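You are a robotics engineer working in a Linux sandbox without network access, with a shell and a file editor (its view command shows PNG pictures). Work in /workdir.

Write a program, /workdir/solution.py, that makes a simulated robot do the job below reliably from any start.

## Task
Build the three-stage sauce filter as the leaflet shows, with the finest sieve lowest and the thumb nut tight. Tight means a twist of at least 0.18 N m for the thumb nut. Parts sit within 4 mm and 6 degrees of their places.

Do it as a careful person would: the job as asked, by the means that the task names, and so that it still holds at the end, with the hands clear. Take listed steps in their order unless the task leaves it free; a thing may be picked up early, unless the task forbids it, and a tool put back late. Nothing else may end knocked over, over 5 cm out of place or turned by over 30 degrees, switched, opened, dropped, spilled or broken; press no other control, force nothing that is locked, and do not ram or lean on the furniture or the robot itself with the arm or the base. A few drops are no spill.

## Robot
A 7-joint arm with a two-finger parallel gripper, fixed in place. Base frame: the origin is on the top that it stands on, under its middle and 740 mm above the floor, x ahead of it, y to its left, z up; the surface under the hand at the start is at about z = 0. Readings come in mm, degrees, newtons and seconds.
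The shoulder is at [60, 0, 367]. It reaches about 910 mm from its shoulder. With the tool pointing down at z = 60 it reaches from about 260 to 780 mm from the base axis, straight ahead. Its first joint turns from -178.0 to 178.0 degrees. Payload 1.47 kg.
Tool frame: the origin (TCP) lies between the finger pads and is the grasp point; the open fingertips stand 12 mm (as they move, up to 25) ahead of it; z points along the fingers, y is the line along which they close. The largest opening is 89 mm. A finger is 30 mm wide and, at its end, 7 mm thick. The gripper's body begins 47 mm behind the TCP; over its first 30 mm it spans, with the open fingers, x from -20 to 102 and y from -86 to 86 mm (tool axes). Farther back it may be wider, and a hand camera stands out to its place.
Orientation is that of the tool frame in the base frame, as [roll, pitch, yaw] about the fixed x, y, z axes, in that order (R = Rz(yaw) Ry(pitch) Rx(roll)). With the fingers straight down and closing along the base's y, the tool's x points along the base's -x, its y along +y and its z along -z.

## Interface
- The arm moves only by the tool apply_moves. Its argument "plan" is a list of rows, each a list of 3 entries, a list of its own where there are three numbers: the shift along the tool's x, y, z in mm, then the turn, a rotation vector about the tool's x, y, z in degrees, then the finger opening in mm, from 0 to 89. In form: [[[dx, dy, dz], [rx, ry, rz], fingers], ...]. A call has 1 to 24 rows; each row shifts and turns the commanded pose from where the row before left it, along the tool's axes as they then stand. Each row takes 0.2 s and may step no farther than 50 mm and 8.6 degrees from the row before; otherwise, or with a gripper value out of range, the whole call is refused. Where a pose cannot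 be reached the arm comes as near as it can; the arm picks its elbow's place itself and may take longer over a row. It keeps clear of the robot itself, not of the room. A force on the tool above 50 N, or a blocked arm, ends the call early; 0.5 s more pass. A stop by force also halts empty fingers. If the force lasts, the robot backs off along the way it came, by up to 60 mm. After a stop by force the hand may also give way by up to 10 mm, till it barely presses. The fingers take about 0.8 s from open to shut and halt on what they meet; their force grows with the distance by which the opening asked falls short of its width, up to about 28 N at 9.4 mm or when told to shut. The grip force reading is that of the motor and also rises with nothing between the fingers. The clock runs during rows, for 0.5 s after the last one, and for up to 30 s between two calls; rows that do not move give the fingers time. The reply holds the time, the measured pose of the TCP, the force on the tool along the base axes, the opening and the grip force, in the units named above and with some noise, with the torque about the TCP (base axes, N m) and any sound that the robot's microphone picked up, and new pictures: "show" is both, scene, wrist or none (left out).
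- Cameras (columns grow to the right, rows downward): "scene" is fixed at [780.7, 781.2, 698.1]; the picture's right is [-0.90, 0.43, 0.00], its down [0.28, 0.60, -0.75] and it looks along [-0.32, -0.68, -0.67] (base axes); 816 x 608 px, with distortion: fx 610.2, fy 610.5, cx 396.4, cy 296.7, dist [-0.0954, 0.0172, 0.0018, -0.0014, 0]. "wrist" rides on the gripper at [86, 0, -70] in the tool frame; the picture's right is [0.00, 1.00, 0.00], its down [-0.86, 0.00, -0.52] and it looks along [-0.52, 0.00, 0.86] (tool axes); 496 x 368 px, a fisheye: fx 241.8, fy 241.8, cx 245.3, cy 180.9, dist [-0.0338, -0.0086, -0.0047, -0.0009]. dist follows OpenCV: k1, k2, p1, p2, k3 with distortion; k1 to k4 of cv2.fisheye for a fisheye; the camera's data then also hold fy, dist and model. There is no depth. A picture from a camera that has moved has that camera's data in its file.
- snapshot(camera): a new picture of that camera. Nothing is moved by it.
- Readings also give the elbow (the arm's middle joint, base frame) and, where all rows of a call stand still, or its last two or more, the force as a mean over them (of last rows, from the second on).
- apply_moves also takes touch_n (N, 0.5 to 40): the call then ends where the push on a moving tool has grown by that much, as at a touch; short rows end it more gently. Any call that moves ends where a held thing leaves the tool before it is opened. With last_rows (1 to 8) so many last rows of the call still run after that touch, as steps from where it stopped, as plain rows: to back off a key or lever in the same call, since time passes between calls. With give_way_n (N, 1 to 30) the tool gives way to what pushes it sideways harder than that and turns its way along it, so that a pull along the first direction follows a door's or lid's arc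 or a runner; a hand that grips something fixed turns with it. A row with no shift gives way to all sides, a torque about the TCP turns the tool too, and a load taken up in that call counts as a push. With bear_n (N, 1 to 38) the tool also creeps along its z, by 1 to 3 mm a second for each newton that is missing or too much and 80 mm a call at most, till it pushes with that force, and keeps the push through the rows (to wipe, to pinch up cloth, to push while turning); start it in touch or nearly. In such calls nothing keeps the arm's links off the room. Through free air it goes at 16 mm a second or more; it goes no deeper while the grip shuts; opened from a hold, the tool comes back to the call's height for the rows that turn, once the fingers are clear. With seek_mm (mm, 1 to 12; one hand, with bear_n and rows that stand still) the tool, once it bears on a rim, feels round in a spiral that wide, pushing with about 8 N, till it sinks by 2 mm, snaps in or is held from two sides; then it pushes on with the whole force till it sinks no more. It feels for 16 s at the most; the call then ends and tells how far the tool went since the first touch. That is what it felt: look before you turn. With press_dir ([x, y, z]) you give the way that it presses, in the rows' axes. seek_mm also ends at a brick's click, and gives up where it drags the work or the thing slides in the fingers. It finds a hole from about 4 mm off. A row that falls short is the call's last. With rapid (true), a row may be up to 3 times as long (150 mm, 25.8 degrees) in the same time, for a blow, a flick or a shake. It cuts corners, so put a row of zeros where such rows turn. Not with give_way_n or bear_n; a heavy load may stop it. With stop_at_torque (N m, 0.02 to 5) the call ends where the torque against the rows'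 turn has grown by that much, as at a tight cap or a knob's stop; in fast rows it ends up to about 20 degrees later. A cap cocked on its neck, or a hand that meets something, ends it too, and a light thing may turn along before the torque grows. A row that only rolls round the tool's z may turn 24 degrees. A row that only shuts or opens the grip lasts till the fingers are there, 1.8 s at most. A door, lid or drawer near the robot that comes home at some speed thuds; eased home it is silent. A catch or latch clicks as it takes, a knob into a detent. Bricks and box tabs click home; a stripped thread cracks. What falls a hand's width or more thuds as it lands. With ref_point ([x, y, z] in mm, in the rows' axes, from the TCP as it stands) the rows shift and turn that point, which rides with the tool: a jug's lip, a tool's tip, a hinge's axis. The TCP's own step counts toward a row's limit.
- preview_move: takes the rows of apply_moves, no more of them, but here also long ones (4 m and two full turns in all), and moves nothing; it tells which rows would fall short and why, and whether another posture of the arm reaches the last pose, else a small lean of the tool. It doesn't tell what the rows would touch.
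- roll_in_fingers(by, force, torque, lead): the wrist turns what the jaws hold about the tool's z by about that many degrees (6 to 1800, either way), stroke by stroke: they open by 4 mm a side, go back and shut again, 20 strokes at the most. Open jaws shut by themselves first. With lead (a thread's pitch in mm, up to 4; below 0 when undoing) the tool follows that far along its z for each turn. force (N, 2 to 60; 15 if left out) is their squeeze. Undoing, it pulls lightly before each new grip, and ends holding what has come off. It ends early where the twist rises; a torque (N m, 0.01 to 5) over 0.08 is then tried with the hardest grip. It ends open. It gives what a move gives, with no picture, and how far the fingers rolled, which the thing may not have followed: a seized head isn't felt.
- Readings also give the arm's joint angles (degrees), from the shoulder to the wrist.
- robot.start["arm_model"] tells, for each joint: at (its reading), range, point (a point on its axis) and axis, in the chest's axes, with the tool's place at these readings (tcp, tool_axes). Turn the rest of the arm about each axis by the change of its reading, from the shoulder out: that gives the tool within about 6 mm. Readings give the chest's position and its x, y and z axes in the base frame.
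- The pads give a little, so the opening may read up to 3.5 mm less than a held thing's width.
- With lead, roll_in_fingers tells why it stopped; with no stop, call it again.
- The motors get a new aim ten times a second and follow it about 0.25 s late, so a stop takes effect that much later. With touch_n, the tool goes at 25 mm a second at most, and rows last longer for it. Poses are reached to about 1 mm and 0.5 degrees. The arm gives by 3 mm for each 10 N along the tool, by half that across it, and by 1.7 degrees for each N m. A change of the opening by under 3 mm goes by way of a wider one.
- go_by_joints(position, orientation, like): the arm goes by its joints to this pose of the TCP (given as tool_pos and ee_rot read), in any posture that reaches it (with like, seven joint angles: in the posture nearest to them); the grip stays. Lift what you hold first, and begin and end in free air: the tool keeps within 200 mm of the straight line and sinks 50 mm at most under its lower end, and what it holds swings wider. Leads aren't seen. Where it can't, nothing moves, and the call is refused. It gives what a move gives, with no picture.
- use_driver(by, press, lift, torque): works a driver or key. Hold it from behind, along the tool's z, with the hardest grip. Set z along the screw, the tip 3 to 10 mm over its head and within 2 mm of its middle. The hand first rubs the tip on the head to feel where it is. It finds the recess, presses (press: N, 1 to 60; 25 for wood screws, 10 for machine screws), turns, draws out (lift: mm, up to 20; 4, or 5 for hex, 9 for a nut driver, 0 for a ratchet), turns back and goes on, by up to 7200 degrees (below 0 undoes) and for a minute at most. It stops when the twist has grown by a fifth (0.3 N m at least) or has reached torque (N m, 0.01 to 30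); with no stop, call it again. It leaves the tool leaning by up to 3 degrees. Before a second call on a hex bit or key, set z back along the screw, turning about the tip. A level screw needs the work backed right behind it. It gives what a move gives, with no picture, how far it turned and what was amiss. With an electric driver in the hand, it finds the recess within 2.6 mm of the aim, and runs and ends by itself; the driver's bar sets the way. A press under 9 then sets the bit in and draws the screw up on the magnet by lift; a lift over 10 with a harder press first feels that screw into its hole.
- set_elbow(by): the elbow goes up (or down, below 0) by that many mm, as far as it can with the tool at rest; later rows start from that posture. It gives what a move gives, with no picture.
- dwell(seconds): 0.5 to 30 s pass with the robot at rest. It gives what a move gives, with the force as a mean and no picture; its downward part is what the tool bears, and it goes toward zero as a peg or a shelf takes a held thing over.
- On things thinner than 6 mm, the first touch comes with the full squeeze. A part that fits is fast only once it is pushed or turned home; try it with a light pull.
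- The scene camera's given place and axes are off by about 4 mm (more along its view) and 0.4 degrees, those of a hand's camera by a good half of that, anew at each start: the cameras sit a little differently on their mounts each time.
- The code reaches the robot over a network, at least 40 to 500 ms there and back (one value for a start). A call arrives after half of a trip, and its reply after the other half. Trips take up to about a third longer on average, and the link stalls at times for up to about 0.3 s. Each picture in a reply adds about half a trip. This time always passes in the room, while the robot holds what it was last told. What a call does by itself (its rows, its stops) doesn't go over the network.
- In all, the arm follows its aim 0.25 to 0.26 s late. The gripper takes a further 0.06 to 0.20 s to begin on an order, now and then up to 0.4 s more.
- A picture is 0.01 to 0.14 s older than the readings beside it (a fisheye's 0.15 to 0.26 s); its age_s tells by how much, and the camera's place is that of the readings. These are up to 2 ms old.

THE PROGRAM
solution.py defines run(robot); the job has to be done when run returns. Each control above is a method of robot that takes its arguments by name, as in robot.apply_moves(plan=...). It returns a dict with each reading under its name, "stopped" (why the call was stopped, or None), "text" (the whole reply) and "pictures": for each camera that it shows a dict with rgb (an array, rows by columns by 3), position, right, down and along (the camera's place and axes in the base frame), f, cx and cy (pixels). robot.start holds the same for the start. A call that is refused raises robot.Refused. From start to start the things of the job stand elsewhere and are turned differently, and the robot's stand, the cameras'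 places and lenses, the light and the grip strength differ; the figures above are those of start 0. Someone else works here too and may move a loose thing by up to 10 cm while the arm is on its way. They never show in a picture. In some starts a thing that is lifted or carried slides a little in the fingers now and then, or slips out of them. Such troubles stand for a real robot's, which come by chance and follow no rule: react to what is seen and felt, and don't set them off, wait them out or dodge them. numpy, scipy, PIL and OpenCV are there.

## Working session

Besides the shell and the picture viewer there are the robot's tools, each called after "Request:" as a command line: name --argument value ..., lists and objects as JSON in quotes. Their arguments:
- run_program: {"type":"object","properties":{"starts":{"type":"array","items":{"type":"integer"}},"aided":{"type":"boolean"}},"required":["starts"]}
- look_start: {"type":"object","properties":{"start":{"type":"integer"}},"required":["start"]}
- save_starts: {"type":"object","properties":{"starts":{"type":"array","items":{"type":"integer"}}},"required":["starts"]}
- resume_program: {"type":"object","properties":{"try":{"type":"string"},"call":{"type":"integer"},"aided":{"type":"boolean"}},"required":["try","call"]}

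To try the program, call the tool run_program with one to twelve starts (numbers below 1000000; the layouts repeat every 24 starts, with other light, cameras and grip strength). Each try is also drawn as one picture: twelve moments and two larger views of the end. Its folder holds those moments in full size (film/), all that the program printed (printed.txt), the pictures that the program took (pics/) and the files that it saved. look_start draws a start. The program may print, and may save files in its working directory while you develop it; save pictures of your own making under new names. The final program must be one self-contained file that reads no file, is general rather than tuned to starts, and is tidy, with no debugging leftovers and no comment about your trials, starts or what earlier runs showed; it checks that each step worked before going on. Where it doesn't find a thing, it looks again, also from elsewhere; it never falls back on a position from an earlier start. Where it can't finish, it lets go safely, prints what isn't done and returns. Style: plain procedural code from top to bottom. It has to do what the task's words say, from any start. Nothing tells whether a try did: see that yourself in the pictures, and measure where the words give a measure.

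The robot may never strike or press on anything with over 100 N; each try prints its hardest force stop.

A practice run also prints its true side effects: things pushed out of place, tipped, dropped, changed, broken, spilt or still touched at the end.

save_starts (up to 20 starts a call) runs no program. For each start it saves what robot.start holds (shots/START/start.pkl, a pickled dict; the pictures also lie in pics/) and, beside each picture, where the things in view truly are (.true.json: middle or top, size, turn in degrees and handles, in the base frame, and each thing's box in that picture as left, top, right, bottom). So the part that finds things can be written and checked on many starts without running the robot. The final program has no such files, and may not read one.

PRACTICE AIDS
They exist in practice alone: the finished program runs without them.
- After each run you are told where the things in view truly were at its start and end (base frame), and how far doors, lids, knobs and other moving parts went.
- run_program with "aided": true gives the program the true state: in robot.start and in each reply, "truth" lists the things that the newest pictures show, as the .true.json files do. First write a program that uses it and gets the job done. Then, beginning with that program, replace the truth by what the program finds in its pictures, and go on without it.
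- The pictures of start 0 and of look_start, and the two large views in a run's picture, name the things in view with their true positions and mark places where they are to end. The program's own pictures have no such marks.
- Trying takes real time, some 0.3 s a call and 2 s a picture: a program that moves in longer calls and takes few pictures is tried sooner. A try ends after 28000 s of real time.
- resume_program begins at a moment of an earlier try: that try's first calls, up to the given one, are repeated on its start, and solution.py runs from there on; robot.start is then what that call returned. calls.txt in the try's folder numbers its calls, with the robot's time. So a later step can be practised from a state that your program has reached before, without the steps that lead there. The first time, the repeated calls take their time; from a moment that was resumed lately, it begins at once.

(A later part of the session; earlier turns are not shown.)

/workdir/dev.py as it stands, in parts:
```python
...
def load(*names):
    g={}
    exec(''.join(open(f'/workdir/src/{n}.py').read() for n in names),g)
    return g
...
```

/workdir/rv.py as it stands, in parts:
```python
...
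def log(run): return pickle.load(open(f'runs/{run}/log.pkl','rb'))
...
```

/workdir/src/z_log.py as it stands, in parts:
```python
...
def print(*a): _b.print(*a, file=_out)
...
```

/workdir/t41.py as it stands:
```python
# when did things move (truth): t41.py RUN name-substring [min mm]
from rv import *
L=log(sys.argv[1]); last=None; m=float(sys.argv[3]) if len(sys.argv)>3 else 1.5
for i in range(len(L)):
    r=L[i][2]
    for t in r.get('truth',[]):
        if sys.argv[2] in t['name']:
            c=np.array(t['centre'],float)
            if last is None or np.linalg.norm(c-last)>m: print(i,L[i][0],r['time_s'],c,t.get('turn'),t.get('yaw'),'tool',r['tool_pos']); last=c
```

View /workdir/runs/018_start136/film.png

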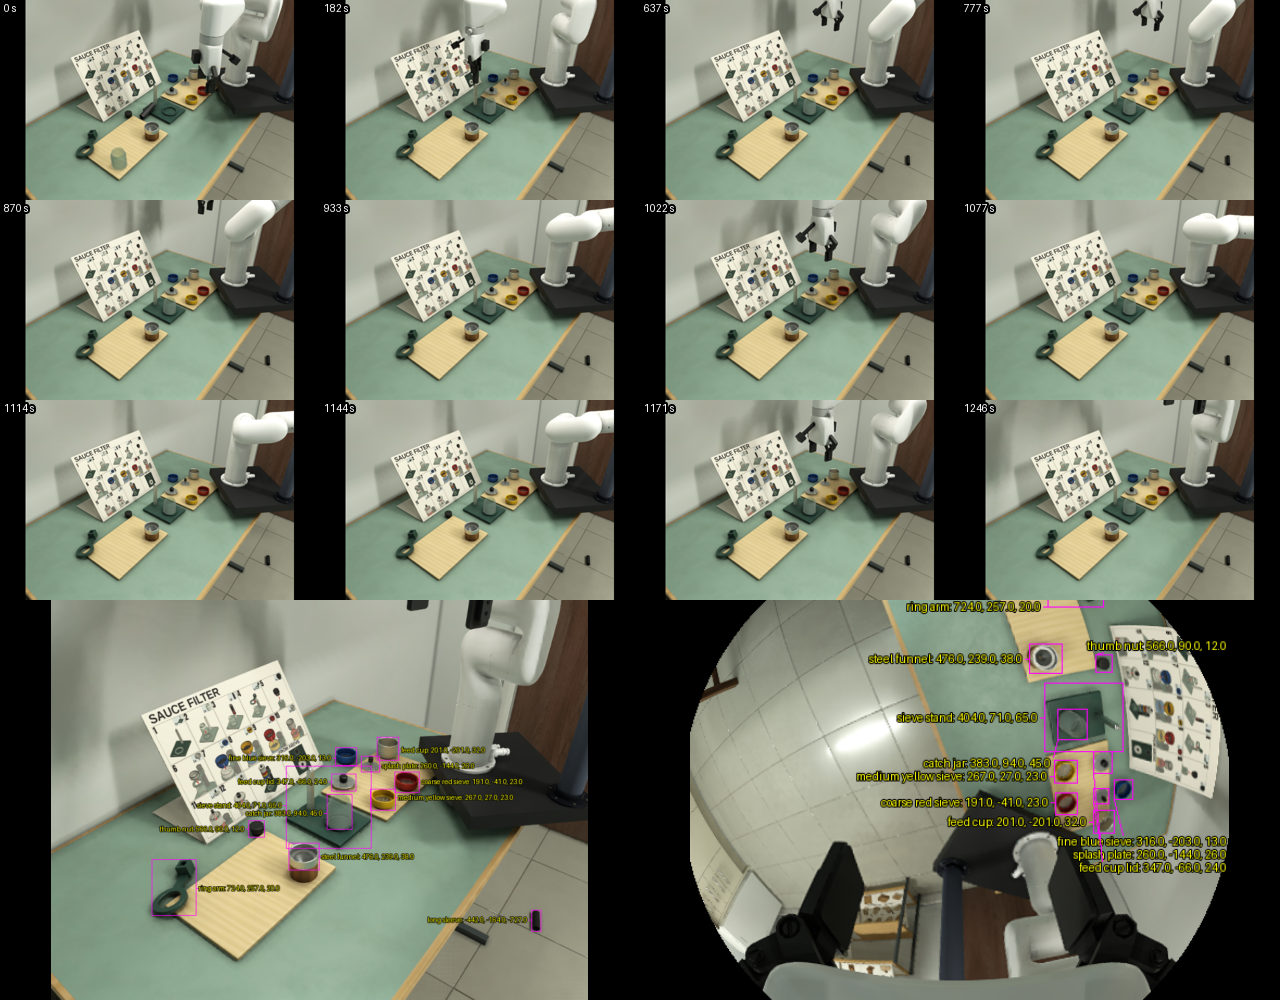

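```bash
cd /workdir && sed -n 76,135p runs/018_start136/out.txt | cut -c1-130 | grep -v "grip\|mate"; python t41.py 018_start136 'long sleeve' 15 | cut -c1-170 | tail -8; python t41.py 018_start137 'feed cup' 5 | head -0; python - <<'E'
from rv import *
for run,name,rng in (('018_start137','feed cup',range(135,143)),('018_start143','splash plate',range(147,155))):
    L=log(run)
    for i in rng:
        r=L[i][2]
        print(i,L[i][0],r.get('time_s'),r.get('tool_pos'),r.get('ee_rot'),r.get('contact_force'),[t['centre'] for t in r.get('truth',[]) if t['name']==name], r.get('stopped'))
E
```

```text
#73 t190 pressed sleeve 96.45 [-2.6, 0.4, 96.5] tilt 0.8@4 yaw -149.5
#74 t191 pressed sleeve 92.35 [-2.6, 0.3, 92.4] tilt 0.7@2 yaw -149.5
#79  ! stopped in row 8: touch [] [-0.8, 0.1, 0.6]
#79 t200 pushed sleeve 108.00 [-0.7, -0.0, 108.0] tilt 0.1@-89 yaw -149.9
#80 t201 pressed sleeve 107.11 [-2.0, -0.0, 107.1] tilt 0.4@-18 yaw -150.0
#81 t210 sought sleeve 32.08 [-1.4, 0.4, 32.1] tilt 3.3@175 yaw -149.7
#82 t211 pressed sleeve 28.18 [-1.3, 0.4, 28.2] tilt 3.3@175 yaw -149.7
#83 t213 pressed sleeve 24.78 [-1.2, 0.5, 24.8] tilt 3.3@175 yaw -149.7
#84 t214 pressed sleeve 20.68 [-1.3, 0.2, 20.7] tilt 3.3@175 yaw -149.6
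#85 t217 route  6.29 
#90  ! stopped in row 10: touch [] [-0.3, -0.6, 0.6]
#90 t226 put sleeve 0.00 [343.8, 264.1, 2.2] tilt 0.2@48 yaw 30.0
#92 t229 plan sleeve 0.81 [343.8, 264.1, 2.2] tilt 0.2@48 yaw 30.0
#94 t232 track sleeve 0.76 [343.9, 264.7, 0.0] tilt 0.0@56 yaw 30.0
#95 t236 close sleeve 0.72 [343.7, 264.1, 0.0] tilt 0.0@-139 yaw 30.2
#97 t241 shut sleeve 25.60 [0.1, 0.2, 76.4] tilt 179.8@-117 yaw -15.1
#98 t244 route  3.00 
#103  ! stopped in row 9: touch [] [-0.1, -0.7, -0.1]
#103 t254 pushed sleeve 107.12 [-1.0, 0.0, 107.1] tilt 0.3@-46 yaw -150.1
#104 t255 pressed sleeve 105.13 [-3.2, -0.3, 105.1] tilt 0.8@-36 yaw -150.3
#105 t257 pressed sleeve 98.93 [-2.8, 0.3, 98.9] tilt 0.8@-31 yaw -150.3
#106 t258 pressed sleeve 94.83 [-3.0, 0.1, 94.8] tilt 0.8@-31 yaw -150.3
#107 t259 pressed sleeve 91.23 [-3.1, 0.3, 91.2] tilt 0.8@-31 yaw -150.3
#108 t260 pressed sleeve 87.32 [-2.7, 0.1, 87.3] tilt 0.7@-25 yaw -150.3
#113  ! stopped in row 9: touch [] [-0.6, -0.5, 0.1]
#113 t270 pushed sleeve 107.45 [-0.5, -0.1, 107.5] tilt 0.3@-77 yaw -165.5
#114 t271 pressed sleeve 106.16 [-2.2, -0.2, 106.2] tilt 0.6@-38 yaw -165.7
#115 t280 sought sleeve 45.86 [-1.4, -1.0, 45.9] tilt 3.4@145 yaw -165.4
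#116 t281 pressed sleeve 43.46 [-1.7, -1.0, 43.5] tilt 3.4@145 yaw -165.4
#117 t282 pressed sleeve 40.76 [-1.6, -1.4, 40.8] tilt 3.4@145 yaw -165.4
#118 t284 pressed sleeve 38.55 [-1.6, -1.0, 38.6] tilt 3.4@146 yaw -165.4
#123  ! stopped in row 9: touch [] [-1.3, 0.0, 0.2]
#123 t295 pushed sleeve 108.00 [-0.3, -1.2, 108.0] tilt 0.3@133 yaw -149.6
#124 t296 pressed sleeve 107.30 [-1.0, -0.9, 107.3] tilt 0.1@80 yaw -149.6
#125 t305 sought sleeve 25.13 [-3.1, -0.4, 25.1] tilt 1.3@117 yaw -149.1
#126 t306 pressed sleeve 18.43 [-3.2, -0.9, 18.4] tilt 1.4@116 yaw -149.1
#127 t307 pressed sleeve 12.03 [-3.4, -0.7, 12.0] tilt 1.4@116 yaw -149.1
#128 t308 pressed sleeve 7.83 [-3.4, -0.9, 7.8] tilt 1.4@112 yaw -149.1
#133  ! stopped in row 10: touch [] [1.5, -0.4, -0.2]
233 apply_moves 520.4 [440.  32.  96.] None -97.0 tool [439.0, 31.3, 132.8]
237 apply_moves 527.1 [439.  32. 192.] None -97.0 tool [438.3, 30.9, 228.8]
238 go_by_joints 531.0 [ 120. -380.  224.] None 154.0 tool [114.4, -385.7, 260.0]
239 go_by_joints 534.0 [-385.  -24.   80.] None 50.0 tool [-384.9, -24.1, 116.6]
241 apply_moves 536.7 [-385.  -24.   55.] None 50.0 tool [-385.4, -24.1, 91.2]
242 apply_moves 541.3 [-385.  -24.   26.] None 50.0 tool [-385.2, -24.4, 62.6]
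243 apply_moves 542.6 [-398.  -56. -673.] None 4.0 tool [-385.1, -24.4, 62.7]
244 apply_moves 544.2 [-442. -164. -727.] None -26.0 tool [-384.0, -23.7, 131.4]
135 apply_moves 467.3 [456.6, -150.1, 252.8] [-179.6, 9.2, 18.4] [-0.4, 0.3, -0.1] [[788.0, -308.0, 27.0]] None
136 apply_moves 468.6 [457.2, -150.1, 253.5] [-179.6, 9.2, 18.4] [-0.3, 0.0, 0.2] [[788.0, -308.0, 27.0]] None
137 go_by_joints 472.9 [782.9, -282.6, 129.6] [164.8, -14.3, -2.6] [0.6, -0.4, 0.1] [[788.0, -308.0, 27.0]] None
138 apply_moves 474.1 [782.9, -282.1, 128.2] [164.8, -14.3, -2.6] [0.2, -0.9, -0.4] [[788.0, -308.0, 27.0]] None
139 apply_moves 478.1 [783.4, -296.7, 80.5] [167.7, -21.7, -2.6] [-0.8, 0.5, -0.2] [[873.0, -281.0, 22.0]] None
140 apply_moves 479.5 [784.8, -286.7, 127.6] [167.6, -21.9, -2.6] [-0.4, 0.2, -1.0] [[873.0, -281.0, 22.0]] None
141 go_by_joints 484.8 [778.0, -291.6, 130.0] [-169.5, 19.8, -171.6] [0.5, -0.3, 0.2] [[873.0, -281.0, 22.0]] None
142 apply_moves 485.6 [777.9, -291.6, 129.9] [-169.5, 19.8, -171.6] [-0.1, 0.6, 0.3] [[873.0, -281.0, 22.0]] None
147 apply_moves 516.7 [505.8, -142.5, 275.7] [179.9, -20.2, -23.7] [0.1, 0.2, 0.0] [[797.0, -309.0, 20.0]] None
148 apply_moves 518.0 [506.3, -142.3, 275.0] [179.8, -20.2, -23.7] [-0.3, -0.4, -0.4] [[797.0, -309.0, 20.0]] None
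149 go_by_joints 523.2 [791.6, -287.2, 127.2] [168.2, -23.2, -13.8] [0.1, -0.8, -0.4] [[797.0, -309.0, 20.0]] None
150 apply_moves 524.7 [791.4, -287.1, 126.8] [168.2, -23.2, -13.7] [-0.5, -0.8, 0.3] [[797.0, -309.0, 20.0]] None
151 apply_moves 528.5 [793.6, -295.6, 78.4] [168.0, -22.7, -13.7] [0.5, -0.1, 0.3] [[877.0, -349.0, 16.0]] None
152 apply_moves 529.8 [797.2, -285.8, 127.3] [167.9, -22.5, -13.6] [-1.1, 0.0, -0.3] [[877.0, -349.0, 16.0]] None
153 go_by_joints 533.1 [788.3, -289.4, 129.3] [170.1, -20.1, -1.6] [0.3, 0.8, 0.4] [[877.0, -349.0, 16.0]] None
154 apply_moves 534.0 [788.4, -289.8, 129.0] [170.1, -20.1, -1.6] [0.8, -0.8, 0.5] [[877.0, -349.0, 16.0]] NoneTraceback (most recent call last):
  File "/workdir/t41.py", line 9, in <module>
    if last is None or np.linalg.norm(c-last)>m: print(i,L[i][0],r['time_s'],c,t.get('turn'),t.get('yaw'),'tool',r['tool_pos']); last=c
                                                 ~~~~~^^^^^^^^^^^^^^^^^^^^^^^^^^^^^^^^^^^^^^^^^^^^^^^^^^^^^^^^^^^^^^^^^^^^^^^^^
BrokenPipeError: [Errno 32] Broken pipe
```

```bash
cd /workdir && cat src/b_kin.py
```

```text
# ---------------------------------------------------------------- the arm's kinematics

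UPPER_ARM = np.array([52.5, 0.0, 293.0])
FOREARM = np.array([-77.5, 0.0, 342.5])
WRIST = np.array([-76.0, 0.0, 246.8])
FLANGE = np.diag([-1.0, -1.0, 1.0])
arm = {}


def learn_arm(start):
    model = start["arm_model"]
    arm["shoulder"] = np.array(start["chest position"]) + model["point"][1]
    arm["range"] = np.array(model["range"])


def about_y(q):
    c, s, o = np.cos(q), np.sin(q), np.zeros_like(q)
    return np.stack([c, o, s, o, o + 1, o, -s, o, c], -1).reshape(*np.shape(q), 3, 3)


def about_z(q):
    c, s, o = np.cos(q), np.sin(q), np.zeros_like(q)
    return np.stack([c, -s, o, s, c, o, o, o, o + 1], -1).reshape(*np.shape(q), 3, 3)


def forward(joints):
    """Tool poses and points along the arm for rows of joint angles."""
    q = np.radians(np.atleast_2d(joints)).T
    R3 = about_z(q[0]) @ about_y(q[1]) @ about_z(q[2])
    R4 = R3 @ about_y(q[3])
    R6 = R4 @ about_z(q[4]) @ about_y(q[5])
    elbow = arm["shoulder"] + R3 @ UPPER_ARM
    wrist = elbow + R4 @ FOREARM
    T = np.tile(np.eye(4), (q.shape[1], 1, 1))
    T[:, :3, :3] = R6 @ about_z(q[6]) @ FLANGE
    T[:, :3, 3] = wrist + R6 @ WRIST
    back = R4[:, :, 2]
    links = [elbow, wrist - 280 * back, wrist - 210 * back, wrist - 140 * back, wrist - 70 * back, wrist,
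             wrist + R6 @ [-76.0, 0, 0], wrist + R6 @ [-76.0, 0, 60]]
    return T, np.stack(links, 1)


def postures(T, rolls=np.arange(-172.0, 173.0, 4.0)):
    """All joint angles that give a tool pose, one family for each angle of the last joint."""
    q7 = np.radians(np.tile(rolls, 2))
    R6 = T[:3, :3] @ FLANGE @ about_z(-q7)
    d = T[:3, 3] - R6 @ WRIST - arm["shoulder"]
    l1, l2 = np.linalg.norm(UPPER_ARM), np.linalg.norm(FOREARM)
    a1, a2 = np.arctan2(UPPER_ARM[0], UPPER_ARM[2]), np.arctan2(FOREARM[0], FOREARM[2])
    bend = ((d * d).sum(1) - l1 * l1 - l2 * l2) / (2 * l1 * l2)
    q4 = a1 - a2 + np.arccos(np.clip(bend, -1, 1))
    a, b = l1 * np.sin(a1 - q4) + FOREARM[0], l1 * np.cos(a1 - q4) + FOREARM[2]
    d6 = np.einsum("nji,nj->ni", R6, d)
    sine = -d6[:, 1] / a
    q5 = np.arcsin(np.clip(sine, -1, 1))
    q5[len(rolls):] = np.pi - q5[len(rolls):]
    q6 = np.arctan2(a * np.cos(q5), b) - np.arctan2(d6[:, 0], d6[:, 2])
    R3 = R6 @ about_y(-q6) @ about_z(-q5) @ about_y(-q4)
    q1 = np.arctan2(R3[:, 1, 2], R3[:, 0, 2])
    q2 = np.arccos(np.clip(R3[:, 2, 2], -1, 1))
    q3 = np.arctan2(R3[:, 2, 1], -R3[:, 2, 0])
    q = np.stack([q1, q2, q3, q4, q5, q6, q7], 1)[(abs(bend) < 1) & (abs(sine) < 1)]
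    q = np.vstack([q, q * [1, -1, 1, 1, 1, 1, 1] + [np.pi, 0, np.pi, 0, 0, 0, 0]])
    q = (np.degrees(q) + 180) % 360 - 180
    return q[((q > arm["range"][:, 0] + 3) & (q < arm["range"][:, 1] - 3)).all(1) & (q[:, 3] < 173)]


def strain(q):
    """How awkward postures are: twisted links, joints near their ends, a stretched or folded elbow or wrist."""
    room = np.minimum(q - arm["range"][:, 0], arm["range"][:, 1] - q)
    twisted = (q[:, 0] / 110) ** 4 + (q[:, 2] / 70) ** 2 + (q[:, 4] / 70) ** 2
    bent = np.maximum(0, [(58 - q[:, 3]) / 14, (q[:, 3] - 162) / 5, (abs(q[:, 4]) - 90) / 12, (-25 - q[:, 5]) / 15]) ** 2
    return twisted + (np.maximum(0, 1 - room / 25) ** 2).sum(1) * 4 + bent.sum(0)
```

```bash
cd /workdir && grep -n "#2[23][0-9] \|#24[0-5] " runs/018_start136/out.txt | cut -c1-130 | tail -22; cat > t53.py <<'E'
# jumps of things that were not in the hand
import sys,glob,pickle,numpy as np,os
for p in sorted(glob.glob('runs/01[4-9]_start*/log.pkl')+glob.glob('runs/02*_start*/log.pkl')):
    L=pickle.load(open(p,'rb')); last={}; out=[]
    for i,(n,kw,r,st) in enumerate(L):
        for t in r.get('truth',[]):
            c=np.array(t['centre'],float); k=t['name']
            if k in last:
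                j,c0=last[k]; d=np.linalg.norm((c-c0)[:2])
                held=any((L[m][3] or {}).get('hand',{}).get('part') and (L[m][3]['hand']['part'] in k) for m in range(max(j-1,1),min(i+2,len(L))))
                if d>35 and not held and c0[2]<140 and abs(c[2]-c0[2])<15: out.append(f"{k}#{i} d{d:.0f} r{np.hypot(c0[0]-60,c0[1]):.0f}->{np.hypot(c[0]-60,c[1]):.0f}")
            last[k]=(i,c)
    print(p.split('/')[1][:3],p.split('/')[1][9:],'; '.join(out[:3]),end=' | ' )
E
python t53.py
```

```text
221:#222 t493 pressed sleeve 103.41 [-1.5, 0.7, 103.4] tilt 0.4@-22 yaw -153.3
222:#223 t494 pressed sleeve 97.01 [-1.5, 0.3, 97.0] tilt 0.3@-32 yaw -153.3
223:#224 t495 pressed sleeve 90.51 [-1.4, 0.5, 90.5] tilt 0.3@-32 yaw -153.3
224:#225 t497 pressed sleeve 85.31 [-1.7, 0.3, 85.3] tilt 0.3@-7 yaw -153.3
225:#226 t498 pressed sleeve 79.51 [-1.9, 0.7, 79.5] tilt 0.3@-7 yaw -153.3
226:#229 t502 grip sleeve 0.74 [0.1, -0.0, 0.0] tilt 0.1@176 yaw 0.0
227:#229 t502 mate stand 0.32 [436.6, 36.3, -0.2] tilt 0.0@-87 yaw 133.8
228:#230 t505 grip sleeve 0.76 [0.1, -0.0, 0.0] tilt 0.0@-176 yaw 0.0
229:#230 t505 mate stand 0.22 [436.4, 37.8, -0.2] tilt 0.1@-52 yaw 146.7
230:#231  ! stopped in row 8: touch [] [0.2, 0.2, 0.2]
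231:#231 t508 pushed sleeve 108.39 [-0.4, -0.5, 108.4] tilt 0.3@109 yaw 176.2
232:#232 t509 pressed sleeve 108.19 [-1.2, -0.8, 108.2] tilt 0.1@102 yaw 176.2
233:#233 t520 sought sleeve 43.06 [-4.1, 2.9, 43.1] tilt 2.3@64 yaw 177.2
234:#234 t522 pressed sleeve 40.66 [-4.5, 2.8, 40.7] tilt 2.3@64 yaw 177.2
235:#235 t523 pressed sleeve 38.65 [-4.5, 3.0, 38.7] tilt 2.2@64 yaw 177.2
236:#236 t524 pressed sleeve 36.25 [-4.3, 3.1, 36.3] tilt 2.2@64 yaw 177.2
237:#237 t527 route  3.34 
238:#240 t535 grip sleeve 0.58 [-0.2, 0.1, -0.3] tilt 0.1@7 yaw -0.0
239:#242 t541 put sleeve 0.00 [-385.0, -24.7, -14.5] tilt 0.1@178 yaw 135.1
240:#243  ! None [('heard', 'thud, thud')] [-0.5, -0.7, 0.7]
241:#244  ! None [('heard', 'thud')] [0.2, -0.2, -0.9]
242:#244 t544 aside sleeve 12.27 [-385.0, -24.7, -14.5] tilt 0.1@178 yaw 135.1
014 48  | 014 49  | 014 51 thumb nut#60 d84 r513->574 | 014 54  | 014 58  | 014 60  | 014 61  | 014 62  | 014 63  | 014 64  | 014 68  | 014 69  | 015 72 splash plate#157 d76 r229->251 | 015 73  | 015 74  | 015 75 ring arm#51 d69 r702->703 | 015 77  | 015 80  | 015 81  | 015 82  | 015 84 catch jar#16 d43 r759->721 | 015 85  | 015 86  | 015 95  | 016 100  | 016 101  | 016 102 coarse red sieve#265 d64 r582->590 | 016 103  | 016 104  | 016 107  | 016 111 fine blue sieve#31 d73 r150->218 | 016 112  | 016 115  | 016 96 sieve stand#36 d63 r472->444 | 016 97  | 016 99  | 017 120  | 017 121  | 017 122 fine blue sieve#94 d54 r205->168 | 017 123  | 017 124 ring arm#44 d58 r319->376 | 017 125  | 017 126  | 017 127  | 017 128  | 017 129  | 017 130 medium yellow sieve#151 d69 r564->596 | 017 131  | 018 132  | 018 133  | 018 134 ring arm#53 d55 r797->828 | 018 135  | 018 136  | 018 137 feed cup#139 d89 r790->860 | 018 138  | 018 139  | 018 140  | 018 141  | 018 142 steel funnel#131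 d86 r565->637 | 018 143 splash plate#151 d89 r799->888 | 
```

```bash
cd /workdir && cat src/a_geom.py; cat t52.py; grep -h "pushed sleeve" runs/01[78]_start*/out.txt | head -0; for r in runs/01[78]_start*; do echo "$(basename $r) $(grep -m1 'pushed sleeve' $r/out.txt | cut -d' ' -f1,5)  $(grep -c 'pushed sleeve' $r/out.txt) arm $(grep 'pushed arm' $r/out.txt | cut -d' ' -f5 | paste -sd,)"; done | paste -sd'|'
```

```text
from functools import lru_cache

import numpy as np
import cv2
from scipy.spatial.transform import Rotation

UP = np.array([0.0, 0.0, 1.0])
DOWNWARD = np.diag([1.0, -1.0, -1.0])


# ---------------------------------------------------------------- geometry

def unit(v):
    v = np.asarray(v, float)
    return v / (np.linalg.norm(v, axis=-1, keepdims=True) + 1e-12)


def turn(axis, degrees):
    """Rotation matrix for a turn about an axis."""
    return cv2.Rodrigues(unit(axis) * np.radians(degrees))[0]


def rotvec(R):
    """Rotation vector of a matrix, in degrees."""
    return Rotation.from_matrix(R).as_rotvec(degrees=True)


def angle(a, b):
    return float(np.degrees(np.arccos(np.clip(unit(a) @ unit(b), -1, 1))))


def swing(a, b):
    """The shortest rotation that takes direction a to direction b."""
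    axis = np.cross(a, b)
    if np.linalg.norm(axis) < 1e-9:
        axis = np.cross(a, [0.31, 0.83, 0.46])
    return turn(axis, angle(a, b))


def heading(degrees):
    return np.array([np.cos(np.radians(degrees)), np.sin(np.radians(degrees)), 0.0])


def bearing(v):
    return float(np.degrees(np.arctan2(v[1], v[0])))


def frame(R=np.eye(3), p=(0, 0, 0)):
    T = np.eye(4)
    T[:3, :3] = R
    T[:3, 3] = p
    return T


def inverse(T):
    return frame(T[:3, :3].T, -T[:3, :3].T @ T[:3, 3])


def carry(T, points):
    return np.asarray(points, float) @ T[:3, :3].T + T[:3, 3]


def shifted(T, v):
    return frame(T[:3, :3], T[:3, 3] + v)
# seeks: before/after, duration, stand shift
from t14 import *
import re
for run in sys.argv[1:]:
    L=log(run); txt=open(f'runs/{run}/out.txt').read()
    for i,(c,kw,r,st) in enumerate(L):
        if 'seek_mm' not in kw: continue
        n=st['hand']['part']; p=L[i-1][2]; S=lambda r:[np.r_[t['centre'][:2],t['yaw']] for t in r.get('truth',[]) if t['name']=='sieve stand'][0]
        z0=st['world'][n][2,3]-JOINT[n][2]; d=np.array(r['tool_pos'])-p['tool_pos']
        print(run[9:],i,n,f"{z0:.1f}",d.round(1),f"{r['time_s']-p['time_s']:.0f}s",'stand',S(r)-S(p),'F',p['contact_force'],(r['stopped'] or '')[17:45])
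017_start120 #41 106.44  2 arm 15.89|017_start121 #37 105.83  2 arm 22.98|017_start122 #35 26.77  1 arm 23.92|017_start123 #34 -0.55  1 arm 22.38|017_start124 #34 99.10  2 arm 24.66|017_start125 #35 106.28  2 arm 25.41|017_start126 #39 38.02  1 arm 24.36|017_start127 #34 20.84  2 arm 25.25|017_start128 #53 106.32  2 arm 24.34|017_start129 #36 106.81  2 arm 23.06|017_start130 #65 106.20  2 arm 24.23|017_start131 #94 105.75  2 arm 15.63|018_start132 #33 105.61  12 arm 23.42|018_start133 #42 40.14  5 arm 24.03|018_start134 #35 77.89  2 arm 25.33|018_start135 #36 105.17  2 arm 23.78|018_start136 #49 106.62  15 arm |018_start137 #35 0.05  1 arm 23.05|018_start138 #41 -0.29  1 arm 25.30|018_start139 #73 105.79  5 arm 33.18,34.19,33.59|018_start140 #37 -0.43  1 arm 22.98,33.08,24.88,26.07,23.65,24.12,33.47|018_start141 #36 18.55  1 arm 3.60|018_start142 #36 105.43  4 arm 32.68|018_start143 #32 0.25  1 arm 23.71
```

```bash
cd /workdir && cat src/d_view.py; cat rv.py
```

```text
# ---------------------------------------------------------------- pictures

def project(view, points):
    """Pixel places of points in the base frame."""
    c = (points - view["T"][:3, 3]) @ view["T"][:3, :3]
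    k = view["dist"]
    if view["fisheye"]:
        r = np.hypot(c[..., 0], c[..., 1]) + 1e-9
        a = np.minimum(np.arctan2(r, c[..., 2]), 1.4)
        s = a * a
        xy = c[..., :2] * (a * (1 + s * (k[0] + s * (k[1] + s * (k[2] + s * k[3])))) / r)[..., None]
    else:
        depth = np.maximum(c[..., 2], 0.8 * np.hypot(c[..., 0], c[..., 1]) + 1e-9)
        x, y = c[..., 0] / depth, c[..., 1] / depth
        s = x * x + y * y
        g = 1 + s * (k[0] + s * (k[1] + s * k[4]))
        xy = np.stack([x * g + 2 * k[2] * x * y + k[3] * (s + 2 * x * x),
                       y * g + 2 * k[3] * x * y + k[2] * (s + 2 * y * y)], -1)
    return xy * view["f"] + view["centre"]


def sample(image, uv):
    """An image's values at pixel places; zero outside it."""
    flat = uv.reshape(-1, 2).astype(np.float32)
    padded = np.zeros((len(flat) // 1000 + 1, 1000, 2), np.float32)
    padded.reshape(-1, 2)[:len(flat)] = flat
    values = cv2.remap(image, padded, None, cv2.INTER_LINEAR)
    return values.reshape(-1, *image.shape[2:])[:len(flat)].reshape(*uv.shape[:-1], *image.shape[2:])


def blur(image, sigma):
    return cv2.GaussianBlur(image, (0, 0), sigma)


def base_view(picture):
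    axes = np.array([picture["right"], picture["down"], picture["along"]]).T
    view = {"rgb": picture["rgb"], "T": frame(Rotation.from_matrix(axes).as_matrix(), picture["position"]),
            "f": np.array([picture["f"], picture["fy"]]), "centre": np.array([picture["cx"], picture["cy"]]),
            "dist": picture["dist"], "fisheye": picture["model"] == "fisheye", "fields": {}}
    image = blur(picture["rgb"].astype(np.float32), 0.6)
    gx, gy = cv2.Scharr(image, -1, 1, 0) / 32, cv2.Scharr(image, -1, 0, 1) / 32
    view["tensor"] = np.stack([(gx * gx).mean(2), (gx * gy).mean(2), (gy * gy).mean(2)], -1)
    energy = view["tensor"][..., 0] + view["tensor"][..., 2]
    view["floor"] = (3 * np.median(energy) + (0.006 * (blur(image.mean(2), 3) + 30)) ** 2).astype(np.float32)
    view["free"] = np.ones(energy.shape, np.float32)
    return view


def field(view, sigma):
    """Which way the picture's edges run, as the cosine and sine of twice the angle, smoothed by about sigma pixels."""
    level = int(np.clip(np.round(2 * np.log2(sigma)), -1, 6))
    if level not in view["fields"]:
        xx, xy, yy = np.moveaxis(view["tensor"], -1, 0)
        ways = np.stack([xx - yy, 2 * xy], -1) * (view["free"] / (xx + yy + view["floor"]))[..., None]
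        view["fields"][level] = blur(ways, 2 ** (level / 2))
    return view["fields"][level]


def edges_in(view, form, T):
    """The shape's seen edge points: in the base frame, in pixels, their pixel normals and their length in pixels."""
    points, tangents = contour(form, carry(inverse(T), view["T"][:3, 3]))
    points = carry(T, points)
    uv = project(view, points)
    along = project(view, points + tangents @ T[:3, :3].T) - uv
    length = np.linalg.norm(along, axis=1) * form["step"]
    keep = sample(view["free"], uv) > 0.99
    for screen, place in view.get("screens", ()):
        local, eye = carry(inverse(place), points), carry(inverse(place), view["T"][:3, 3])
        rays = unit(eye - local)
        keep &= np.isinf(hits(screen, local + 0.5 * rays, rays))
    return points[keep], uv[keep], unit(along[keep])[:, ::-1] * [1, -1], length[keep]


def edge_peaks(view, uv, normals, reach):
    """Along each normal: where the picture has edges that run the right way, and how clear and sharp they are (0 to 1)."""
    steps = np.arange(-reach - 2.5, reach + 2.6, 0.5)
    places = uv[:, None] + steps[:, None] * normals[:, None]
    tensor = sample(view["tensor"], places)
    nx, ny = normals[:, :1], normals[:, 1:]
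    across = tensor[..., 0] * nx * nx + 2 * tensor[..., 1] * nx * ny + tensor[..., 2] * ny * ny
    energy = tensor[..., 0] + tensor[..., 2]
    clarity = np.clip((5 * across - 4 * energy) / (energy + sample(view["floor"], uv)[:, None]), 0, 1)
    g = np.sqrt(np.maximum(across, 0))
    left, mid, right = g[:, 4:-6], g[:, 5:-5], g[:, 6:-4]
    peak = (mid > left) & (mid >= right)
    sharp = np.clip(2.2 - 3.3 * np.minimum(g[:, :-10], g[:, 10:]) / (mid + 1e-6), 0, 1)
    offsets = steps[5:-5] + 0.25 * (left - right) / np.minimum(left - 2 * mid + right, -1e-6) * peak
    return offsets, clarity[:, 5:-5] * peak * sharp * (sample(view["free"], places[:, 5:-5]) > 0.99)


def pixel_slopes(view, points, normals, pivot):
    """How far edge points move along their pixel normals for a shift (mm) and a turn (degrees) about the pivot."""
    uv = project(view, points)
    shift = np.stack([((project(view, points + e) - uv) * normals).sum(1) for e in np.eye(3)], 1)
    return np.hstack([shift, np.radians(np.cross(points - pivot, shift))])


def moved(T, delta, pivot):
    R = turn(delta[3:], np.linalg.norm(delta[3:]))
    return frame(R @ T[:3, :3], R @ (T[:3, 3] - pivot) + pivot + delta[:3])


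def matches(offsets, clarity, expected, width):
    """The likeliest edge for each point, and how much it is believed."""
    belief = clarity * np.exp(-0.5 * ((offsets - expected[:, None]) / width) ** 2)
    total = belief.sum(1)
    return (belief * offsets).sum(1) / (total + 1e-9), total / (total + 0.25)


def fit(form, T, views, slack, widths=(2.5, 1.5, 1.0, 0.7)):
    """Moves a shape onto the pictures' edges. slack: how far it may be off, as 3 shifts and 3 turns (base axes)."""
    middle = form["points"].mean(0)
    prior = np.diag(1 / np.array(slack, float) ** 2)
    gone = np.zeros(6)
    for width in widths:
        pivot = carry(T, middle)
        rows = []
        for view in views:
            points, uv, normals, length = edges_in(view, form, T)
            if len(points):
                rows.append((pixel_slopes(view, points, normals, pivot), np.minimum(length, 3) / 6,
                             *edge_peaks(view, uv, normals, np.ceil(2.5 * width + 1))))
        if not rows:
            break
        slopes, weight, offsets, clarity = (np.concatenate(column) for column in zip(*rows))
        delta = np.zeros(6)
        for _ in range(4):
            target, belief = matches(offsets, clarity, slopes @ delta, width)
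            w = slopes.T * (weight * belief / width ** 2)
            delta = np.linalg.solve(w @ slopes + prior, w @ target - prior @ gone)
        gone += delta
        T = moved(T, delta, pivot)
    return T


def support(view, form, T):
    """The length in pixels of the shape's edges in a view, and how much of it the picture bears out.
    That counts for less if it all runs one way, as the edge of something else may."""
    _, uv, normals, length = edges_in(view, form, T)
    if not len(uv):
        return np.zeros(2)
    offsets, clarity = edge_peaks(view, uv, normals, 2)
    borne = length * (clarity * np.exp(-0.5 * (offsets / 0.9) ** 2)).max(1)
    ways = (normals @ np.array([heading(a)[:2] for a in range(0, 180, 15)]).T) ** 4
    share = borne.sum() / length.sum() + 1e-6
    weakest = ((borne @ ways + 5 * share) / (length @ ways + 5)).min() / share
    return np.array([length.sum(), borne.sum() * min(1, 0.35 + 1.2 * weakest)])


def calibrate(views, things, spread, widths=(2.5, 1.5, 1.0, 0.7)):
    """Finds the error of a camera's mount (a pose in its own axes) together with the poses of things.
    Each thing is [shape, pose, slack]; a pose of None stands for the hand."""
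    mount = inverse(views[0]["told"]) @ views[0]["T"]
    slack = np.concatenate([spread] + [thing[2] for thing in things])
    prior = np.diag(1 / slack ** 2)
    gone = np.zeros(len(slack))
    gone[:6] = [*mount[:3, 3], *rotvec(mount[:3, :3])]
    for width in widths:
        rows = []
        for view in views:
            R, eye = view["T"][:3, :3], view["T"][:3, 3]
            for i, (form, T, _) in enumerate(things):
                seen, T = (view, T) if T is not None else (dict(view, free=view["lens"]), view["tool"])
                points, uv, normals, length = edges_in(seen, form, T)
                if not len(points):
                    continue
                slopes = np.zeros((len(points), len(slack)))
                slopes[:, :6] = -(pixel_slopes(view, points, normals, eye).reshape(-1, 2, 3) @ R).reshape(-1, 6)
                slopes[:, 6 * i + 6:6 * i + 12] = pixel_slopes(view, points, normals, T[:3, 3])
                rows.append((slopes, np.minimum(length, 3) / 6,
                             *edge_peaks(seen, uv, normals, np.ceil(2.5 * width + 1))))
        slopes, weight, offsets, clarity = (np.concatenate(column) for column in zip(*rows))
        delta = np.zeros(len(slack))
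        for _ in range(6):
            target, belief = matches(offsets, clarity, slopes @ delta, width)
            w = slopes.T * (weight * belief / width ** 2)
            delta = np.linalg.solve(w @ slopes + prior, w @ target - prior @ gone)
        gone += delta
        mount = mount @ moved(np.eye(4), delta[:6], np.zeros(3))
        for view in views:
            view["T"] = view["told"] @ mount
        for i, thing in enumerate(things):
            if thing[1] is not None:
                thing[1] = moved(thing[1], delta[6 * i + 6:6 * i + 12], thing[1][:3, 3])
    return mount
# view logged wrist pictures with the state the program had just after: rv.py run call:names ...
from dev import *
import glob
G=load(*sorted(p[4:-3] for p in glob.glob('src/[a-j]_*.py')))
G['say']=lambda *a:None
def log(run): return pickle.load(open(f'runs/{run}/log.pkl','rb'))
def restore(L,i,after=True):
    st=L[min(i+1,len(L)-1) if after else i][3]
    G['learn_arm'](L[0][2])
    for k in ('world','cameras','hand'): G[k].clear(); G[k].update(st[k])
    G['fallen'].clear(); G['fallen'].update(st.get('fallen',())); G['table'].clear(); G['table'].update(st.get('table',{}))
    if 'table' not in st and 'leaflet' in G['world']:
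        fs=G['far_side'](); skew=np.median([(bearing(G['world'][n][:3,0])-bearing(fs)+90)%180-90 for n in ("stand","leaflet","left board","right board") if n in G['world']])
        G['table']['middle']=frame(turn(UP,bearing(fs)+skew),G['strip']()[0][:3,3])
    G['fitted'][:]=st['fitted']; G['hand']['reply']=L[i][2]
def tile(L,i,names,cam='wrist',size=400,pad=25):
    restore(L,i); v=G[cam+'_view'](L[i][2])
    items=[(G['FORM'][n],G['world'][n]) for n in names if n in G['world']]
    im=overlay(G,v,items,s=size,pad=pad) if items else cv2.resize(v['rgb'],None,fx=size/v['rgb'].shape[1],fy=size/v['rgb'].shape[1],interpolation=cv2.INTER_AREA)
    cv2.putText(im,str(i),(2,12),0,.45,(255,255,0)); return im
if __name__=='__main__':
    ims=[]
    for a in sys.argv[1:]:
        if '_start' in a: L=log(a); continue
        p=(a+'::').split(':'); ims.append(tile(L,int(p[0]),p[1].split(','),'scene' if p[2] else 'wrist'))
    save('rv.png',grid(ims,min(4,len(ims))))
```

```bash
cd /workdir && for r in 139 140; do echo == $r; grep -E "(pushed|pressed|sought|grip) arm|mate stand" runs/018_start$r/out.txt | awk '/arm/{f=1} f' | head -${N:-46} | sed 's/ tilt / /; s/, /,/g; s/ t[0-9]* / /; s/ arm//; s/yaw //' | cut -c1-70 | paste -sd'|' ; done; python t52.py 018_start139 018_start140
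```

```text
== 139
#143 grip 0.59 [0.3,0.0,0.1] 0.4@-175 -0.0|#143 mate stand 0.35 [501.6,50.6,-0.4] 0.0@-58 136.2|#144 grip 0.59 [-0.0,-0.1,-0.1] 0.2@-167 0.0|#144 mate stand 0.33 [500.9,51.0,-0.4] 0.0@-60 134.6|#145 pushed 33.18 [0.1,0.4,33.2] 0.2@83 0.2|#146 pressed 28.18 [0.6,0.5,28.2] 0.1@77 0.2|#147 pressed 25.58 [0.9,-0.3,25.6] 0.2@144 0.2|#148 pressed 25.28 [1.1,-0.6,25.3] 0.2@144 0.2|#149 sought 10.11 [2.9,-0.7,10.1] 3.5@41 -0.9|#150 pressed 9.91 [2.9,-0.7,9.9] 3.5@41 -0.8|#153 grip 0.60 [0.0,0.1,0.0] 0.2@-168 -0.0|#153 mate stand 0.35 [499.6,50.3,-0.4] 0.0@-60 134.9|#154 grip 0.59 [-0.0,-0.0,-0.1] 0.1@-153 0.0|#154 mate stand 0.33 [500.7,49.2,-0.4] 0.0@-62 134.0|#155 pushed 34.19 [-0.8,-0.7,34.2] 0.3@46 0.3|#156 pressed 34.09 [-1.1,-1.1,34.1] 0.2@64 0.3|#157 sought 10.13 [3.4,-0.3,10.1] 3.2@52 -1.0|#158 pressed 9.63 [3.6,-0.6,9.6] 3.0@52 -1.0|#159 sought 4.12 [3.4,-0.9,4.1] 2.8@52 -0.9|#160 pressed 3.22 [3.4,-0.6,3.2] 2.7@53 -0.9|#163 grip 0.60 [0.2,0.1,0.3] 0.2@-178 0.1|#163 mate stand 0.34 [500.4,48.3,-0.4] 0.0@-63 133.2|#164 grip 0.59 [0.0,-0.0,0.1] 0.1@-164 -0.0|#164 mate stand 0.35 [500.6,48.2,-0.4] 0.0@-62 132.8|#165 pushed 33.59 [1.0,-1.1,33.6] 0.3@65 0.3|#166 pressed 33.19 [1.2,-1.3,33.2] 0.3@120 0.4|#167 sought 10.41 [4.1,-0.5,10.4] 3.0@28 -0.1|#168 pressed 10.21 [4.0,-0.5,10.2] 2.9@26 -0.1|#169 sought 0.60 [4.1,-0.6,0.6] 2.1@44 -0.3|#172 mate stand 0.45 [496.9,52.3,-0.4] 0.0@-61 132.6
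== 140
#49 grip 0.63 [0.9,0.1,0.3] 0.2@-174 -0.0|#49 mate stand 0.32 [510.1,183.0,-0.4] 0.0@-60 131.5|#50 grip 0.64 [0.1,-0.0,-0.1] 0.1@-167 0.0|#50 mate stand 0.35 [510.2,182.9,-0.4] 0.0@-37 131.5|#51 pushed 22.98 [-0.4,0.6,23.0] 0.2@-106 0.1|#52 pressed 19.18 [-0.5,0.3,19.2] 0.1@-126 0.1|#53 pressed 13.48 [-0.6,0.2,13.5] 0.1@-126 0.1|#54 pressed 8.28 [-0.5,0.2,8.3] 0.1@-126 0.1|#55 pressed 1.98 [-0.6,0.1,2.0] 0.1@-126 0.1|#58 mate stand 0.46 [510.0,182.9,-0.4] 0.0@-44 131.5|#61 mate stand 0.44 [510.0,183.2,-0.4] 0.0@-48 131.4|#69 grip 0.54 [0.2,0.1,-0.4] 0.1@180 -0.1|#69 mate stand 0.47 [510.1,183.4,-0.4] 0.0@-43 131.5|#70 grip 0.57 [0.3,0.1,-0.3] 0.1@-174 -0.1|#70 mate stand 0.62 [510.1,183.3,-0.4] 0.0@-46 131.4|#71 pushed 33.08 [-0.5,-1.0,33.1] 0.1@32 0.3|#72 pressed 27.68 [-0.5,0.0,27.7] 0.2@19 0.2|#73 pressed 25.08 [-1.0,-1.4,25.1] 0.5@23 0.2|#74 pressed 25.08 [-1.1,-1.4,25.1] 0.5@23 0.2|#75 sought 0.79 [-2.9,0.3,0.8] 1.0@140 0.3|#78 mate stand 0.48 [510.0,183.1,-0.4] 0.0@-46 131.5|#81 mate stand 0.43 [510.0,183.3,-0.4] 0.0@-46 131.5|#89 grip 0.58 [0.2,0.1,-0.2] 0.2@162 -0.2|#89 mate stand 0.51 [510.0,183.5,-0.4] 0.0@-40 131.6|#90 grip 0.56 [0.2,0.0,-0.2] 0.1@167 -0.2|#90 mate stand 0.63 [509.9,183.1,-0.4] 0.0@-39 131.5|#91 pushed 24.88 [-1.0,0.0,24.9] 0.4@-36 0.2|#92 pressed 23.68 [-2.0,-0.7,23.7] 0.6@-15 0.1|#93 sought 0.47 [-2.5,-0.0,0.5] 1.1@150 0.2|#96 mate stand 0.46 [510.1,183.3,-0.4] 0.0@-39 131.4|#99 mate stand 0.44 [510.0,183.4,-0.4] 0.0@-38 131.4|#107 grip 0.52 [0.1,0.1,-0.3] 0.3@169 -0.1|#107 mate stand 0.51 [509.9,183.3,-0.4] 0.0@-34 131.5|#108 grip 0.54 [0.2,0.0,-0.2] 0.2@173 -0.1|#108 mate stand 0.62 [509.9,183.2,-0.4] 0.0@-34 131.5|#109 pushed 26.07 [-0.4,0.8,26.1] 0.3@-0 -0.1|#110 pressed 24.18 [-1.7,-0.7,24.2] 0.8@15 -0.1|#111 pressed 24.18 [-1.7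,-0.7,24.2] 0.8@15 -0.1|#112 sought 0.37 [-2.3,-0.2,0.4] 1.9@149 -0.7|#115 mate stand 0.47 [509.9,183.1,-0.4] 0.0@-34 131.4|#118 mate stand 0.42 [510.0,183.3,-0.4] 0.0@-33 131.4|#126 grip 0.59 [0.3,0.2,0.1] 0.1@155 -0.1|#126 mate stand 0.52 [510.0,183.5,-0.4] 0.0@-33 131.6|#127 grip 0.60 [-0.0,0.0,0.0] 0.1@161 -0.1|#127 mate stand 0.63 [510.1,183.4,-0.4] 0.0@-33 131.5|#128 pushed 23.65 [-0.8,-0.5,23.7] 0.2@109 0.3
139 149 arm 25.3 [ -3.3   1.6 -15.2] 4s stand [0. 0. 0.] F [-4.4, 2.4, 8.3]  it sank and bears again, or
139 157 arm 34.1 [ -5.4   2.5 -24. ] 7s stand [0. 0. 0.] F [-2.4, -0.7, 8.1]  it sank and bears again, or
139 159 arm 9.6 [ 0.5  0.1 -5.5] 12s stand [0. 0. 0.] F [-4.0, 0.1, 8.1]  it sank and bears again, or
139 167 arm 33.2 [ -4.2   2.3 -22.8] 4s stand [0. 0. 0.] F [-4.6, 1.9, 6.8]  it sank and bears again, or
139 169 arm 10.2 [ 0.4 -0.4 -9.6] 10s stand [0. 0. 0.] F [-1.8, -0.7, 7.3]  it sank and bears again, or
140 75 arm 25.1 [  0.2  -3.2 -24.3] 6s stand [0. 0. 0.] F [-1.1, -2.7, 5.9]  it sank and bears again, or
140 93 arm 23.7 [  0.1  -1.8 -23.2] 5s stand [0. 0. 0.] F [-0.9, -2.4, 6.5]  it sank and bears again, or
140 112 arm 24.2 [  0.6  -2.2 -23.8] 7s stand [0. 0. 0.] F [1.4, -3.2, 6.7]  it sank and bears again, or
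140 130 arm 23.5 [ -0.4  -2.5 -16.1] 4s stand [0. 0. 0.] F [-3.1, -3.4, 8.7]  it sank and bears again, or
140 132 arm 6.4 [-0.2  0.7 -6.5] 6s stand [0. 0. 0.] F [-1.9, -0.1, 7.1]  it sank and bears again, or
140 150 arm 22.6 [  0.   -1.1 -21. ] 4s stand [0. 0. 0.] F [-2.0, -3.4, 6.9]  it sank and bears again, or
140 168 arm 33.4 [ 2.3 -3.8 -9.8] 4s stand [0. 0. 0.] F [-1.6, -1.8, 8.3]  it sank and bears again, or
140 170 arm 22.6 [  1.3  -0.3 -23. ] 13s stand [0. 0. 0.] F [0.6, -0.5, 5.7]  it sank and bears again, or
```

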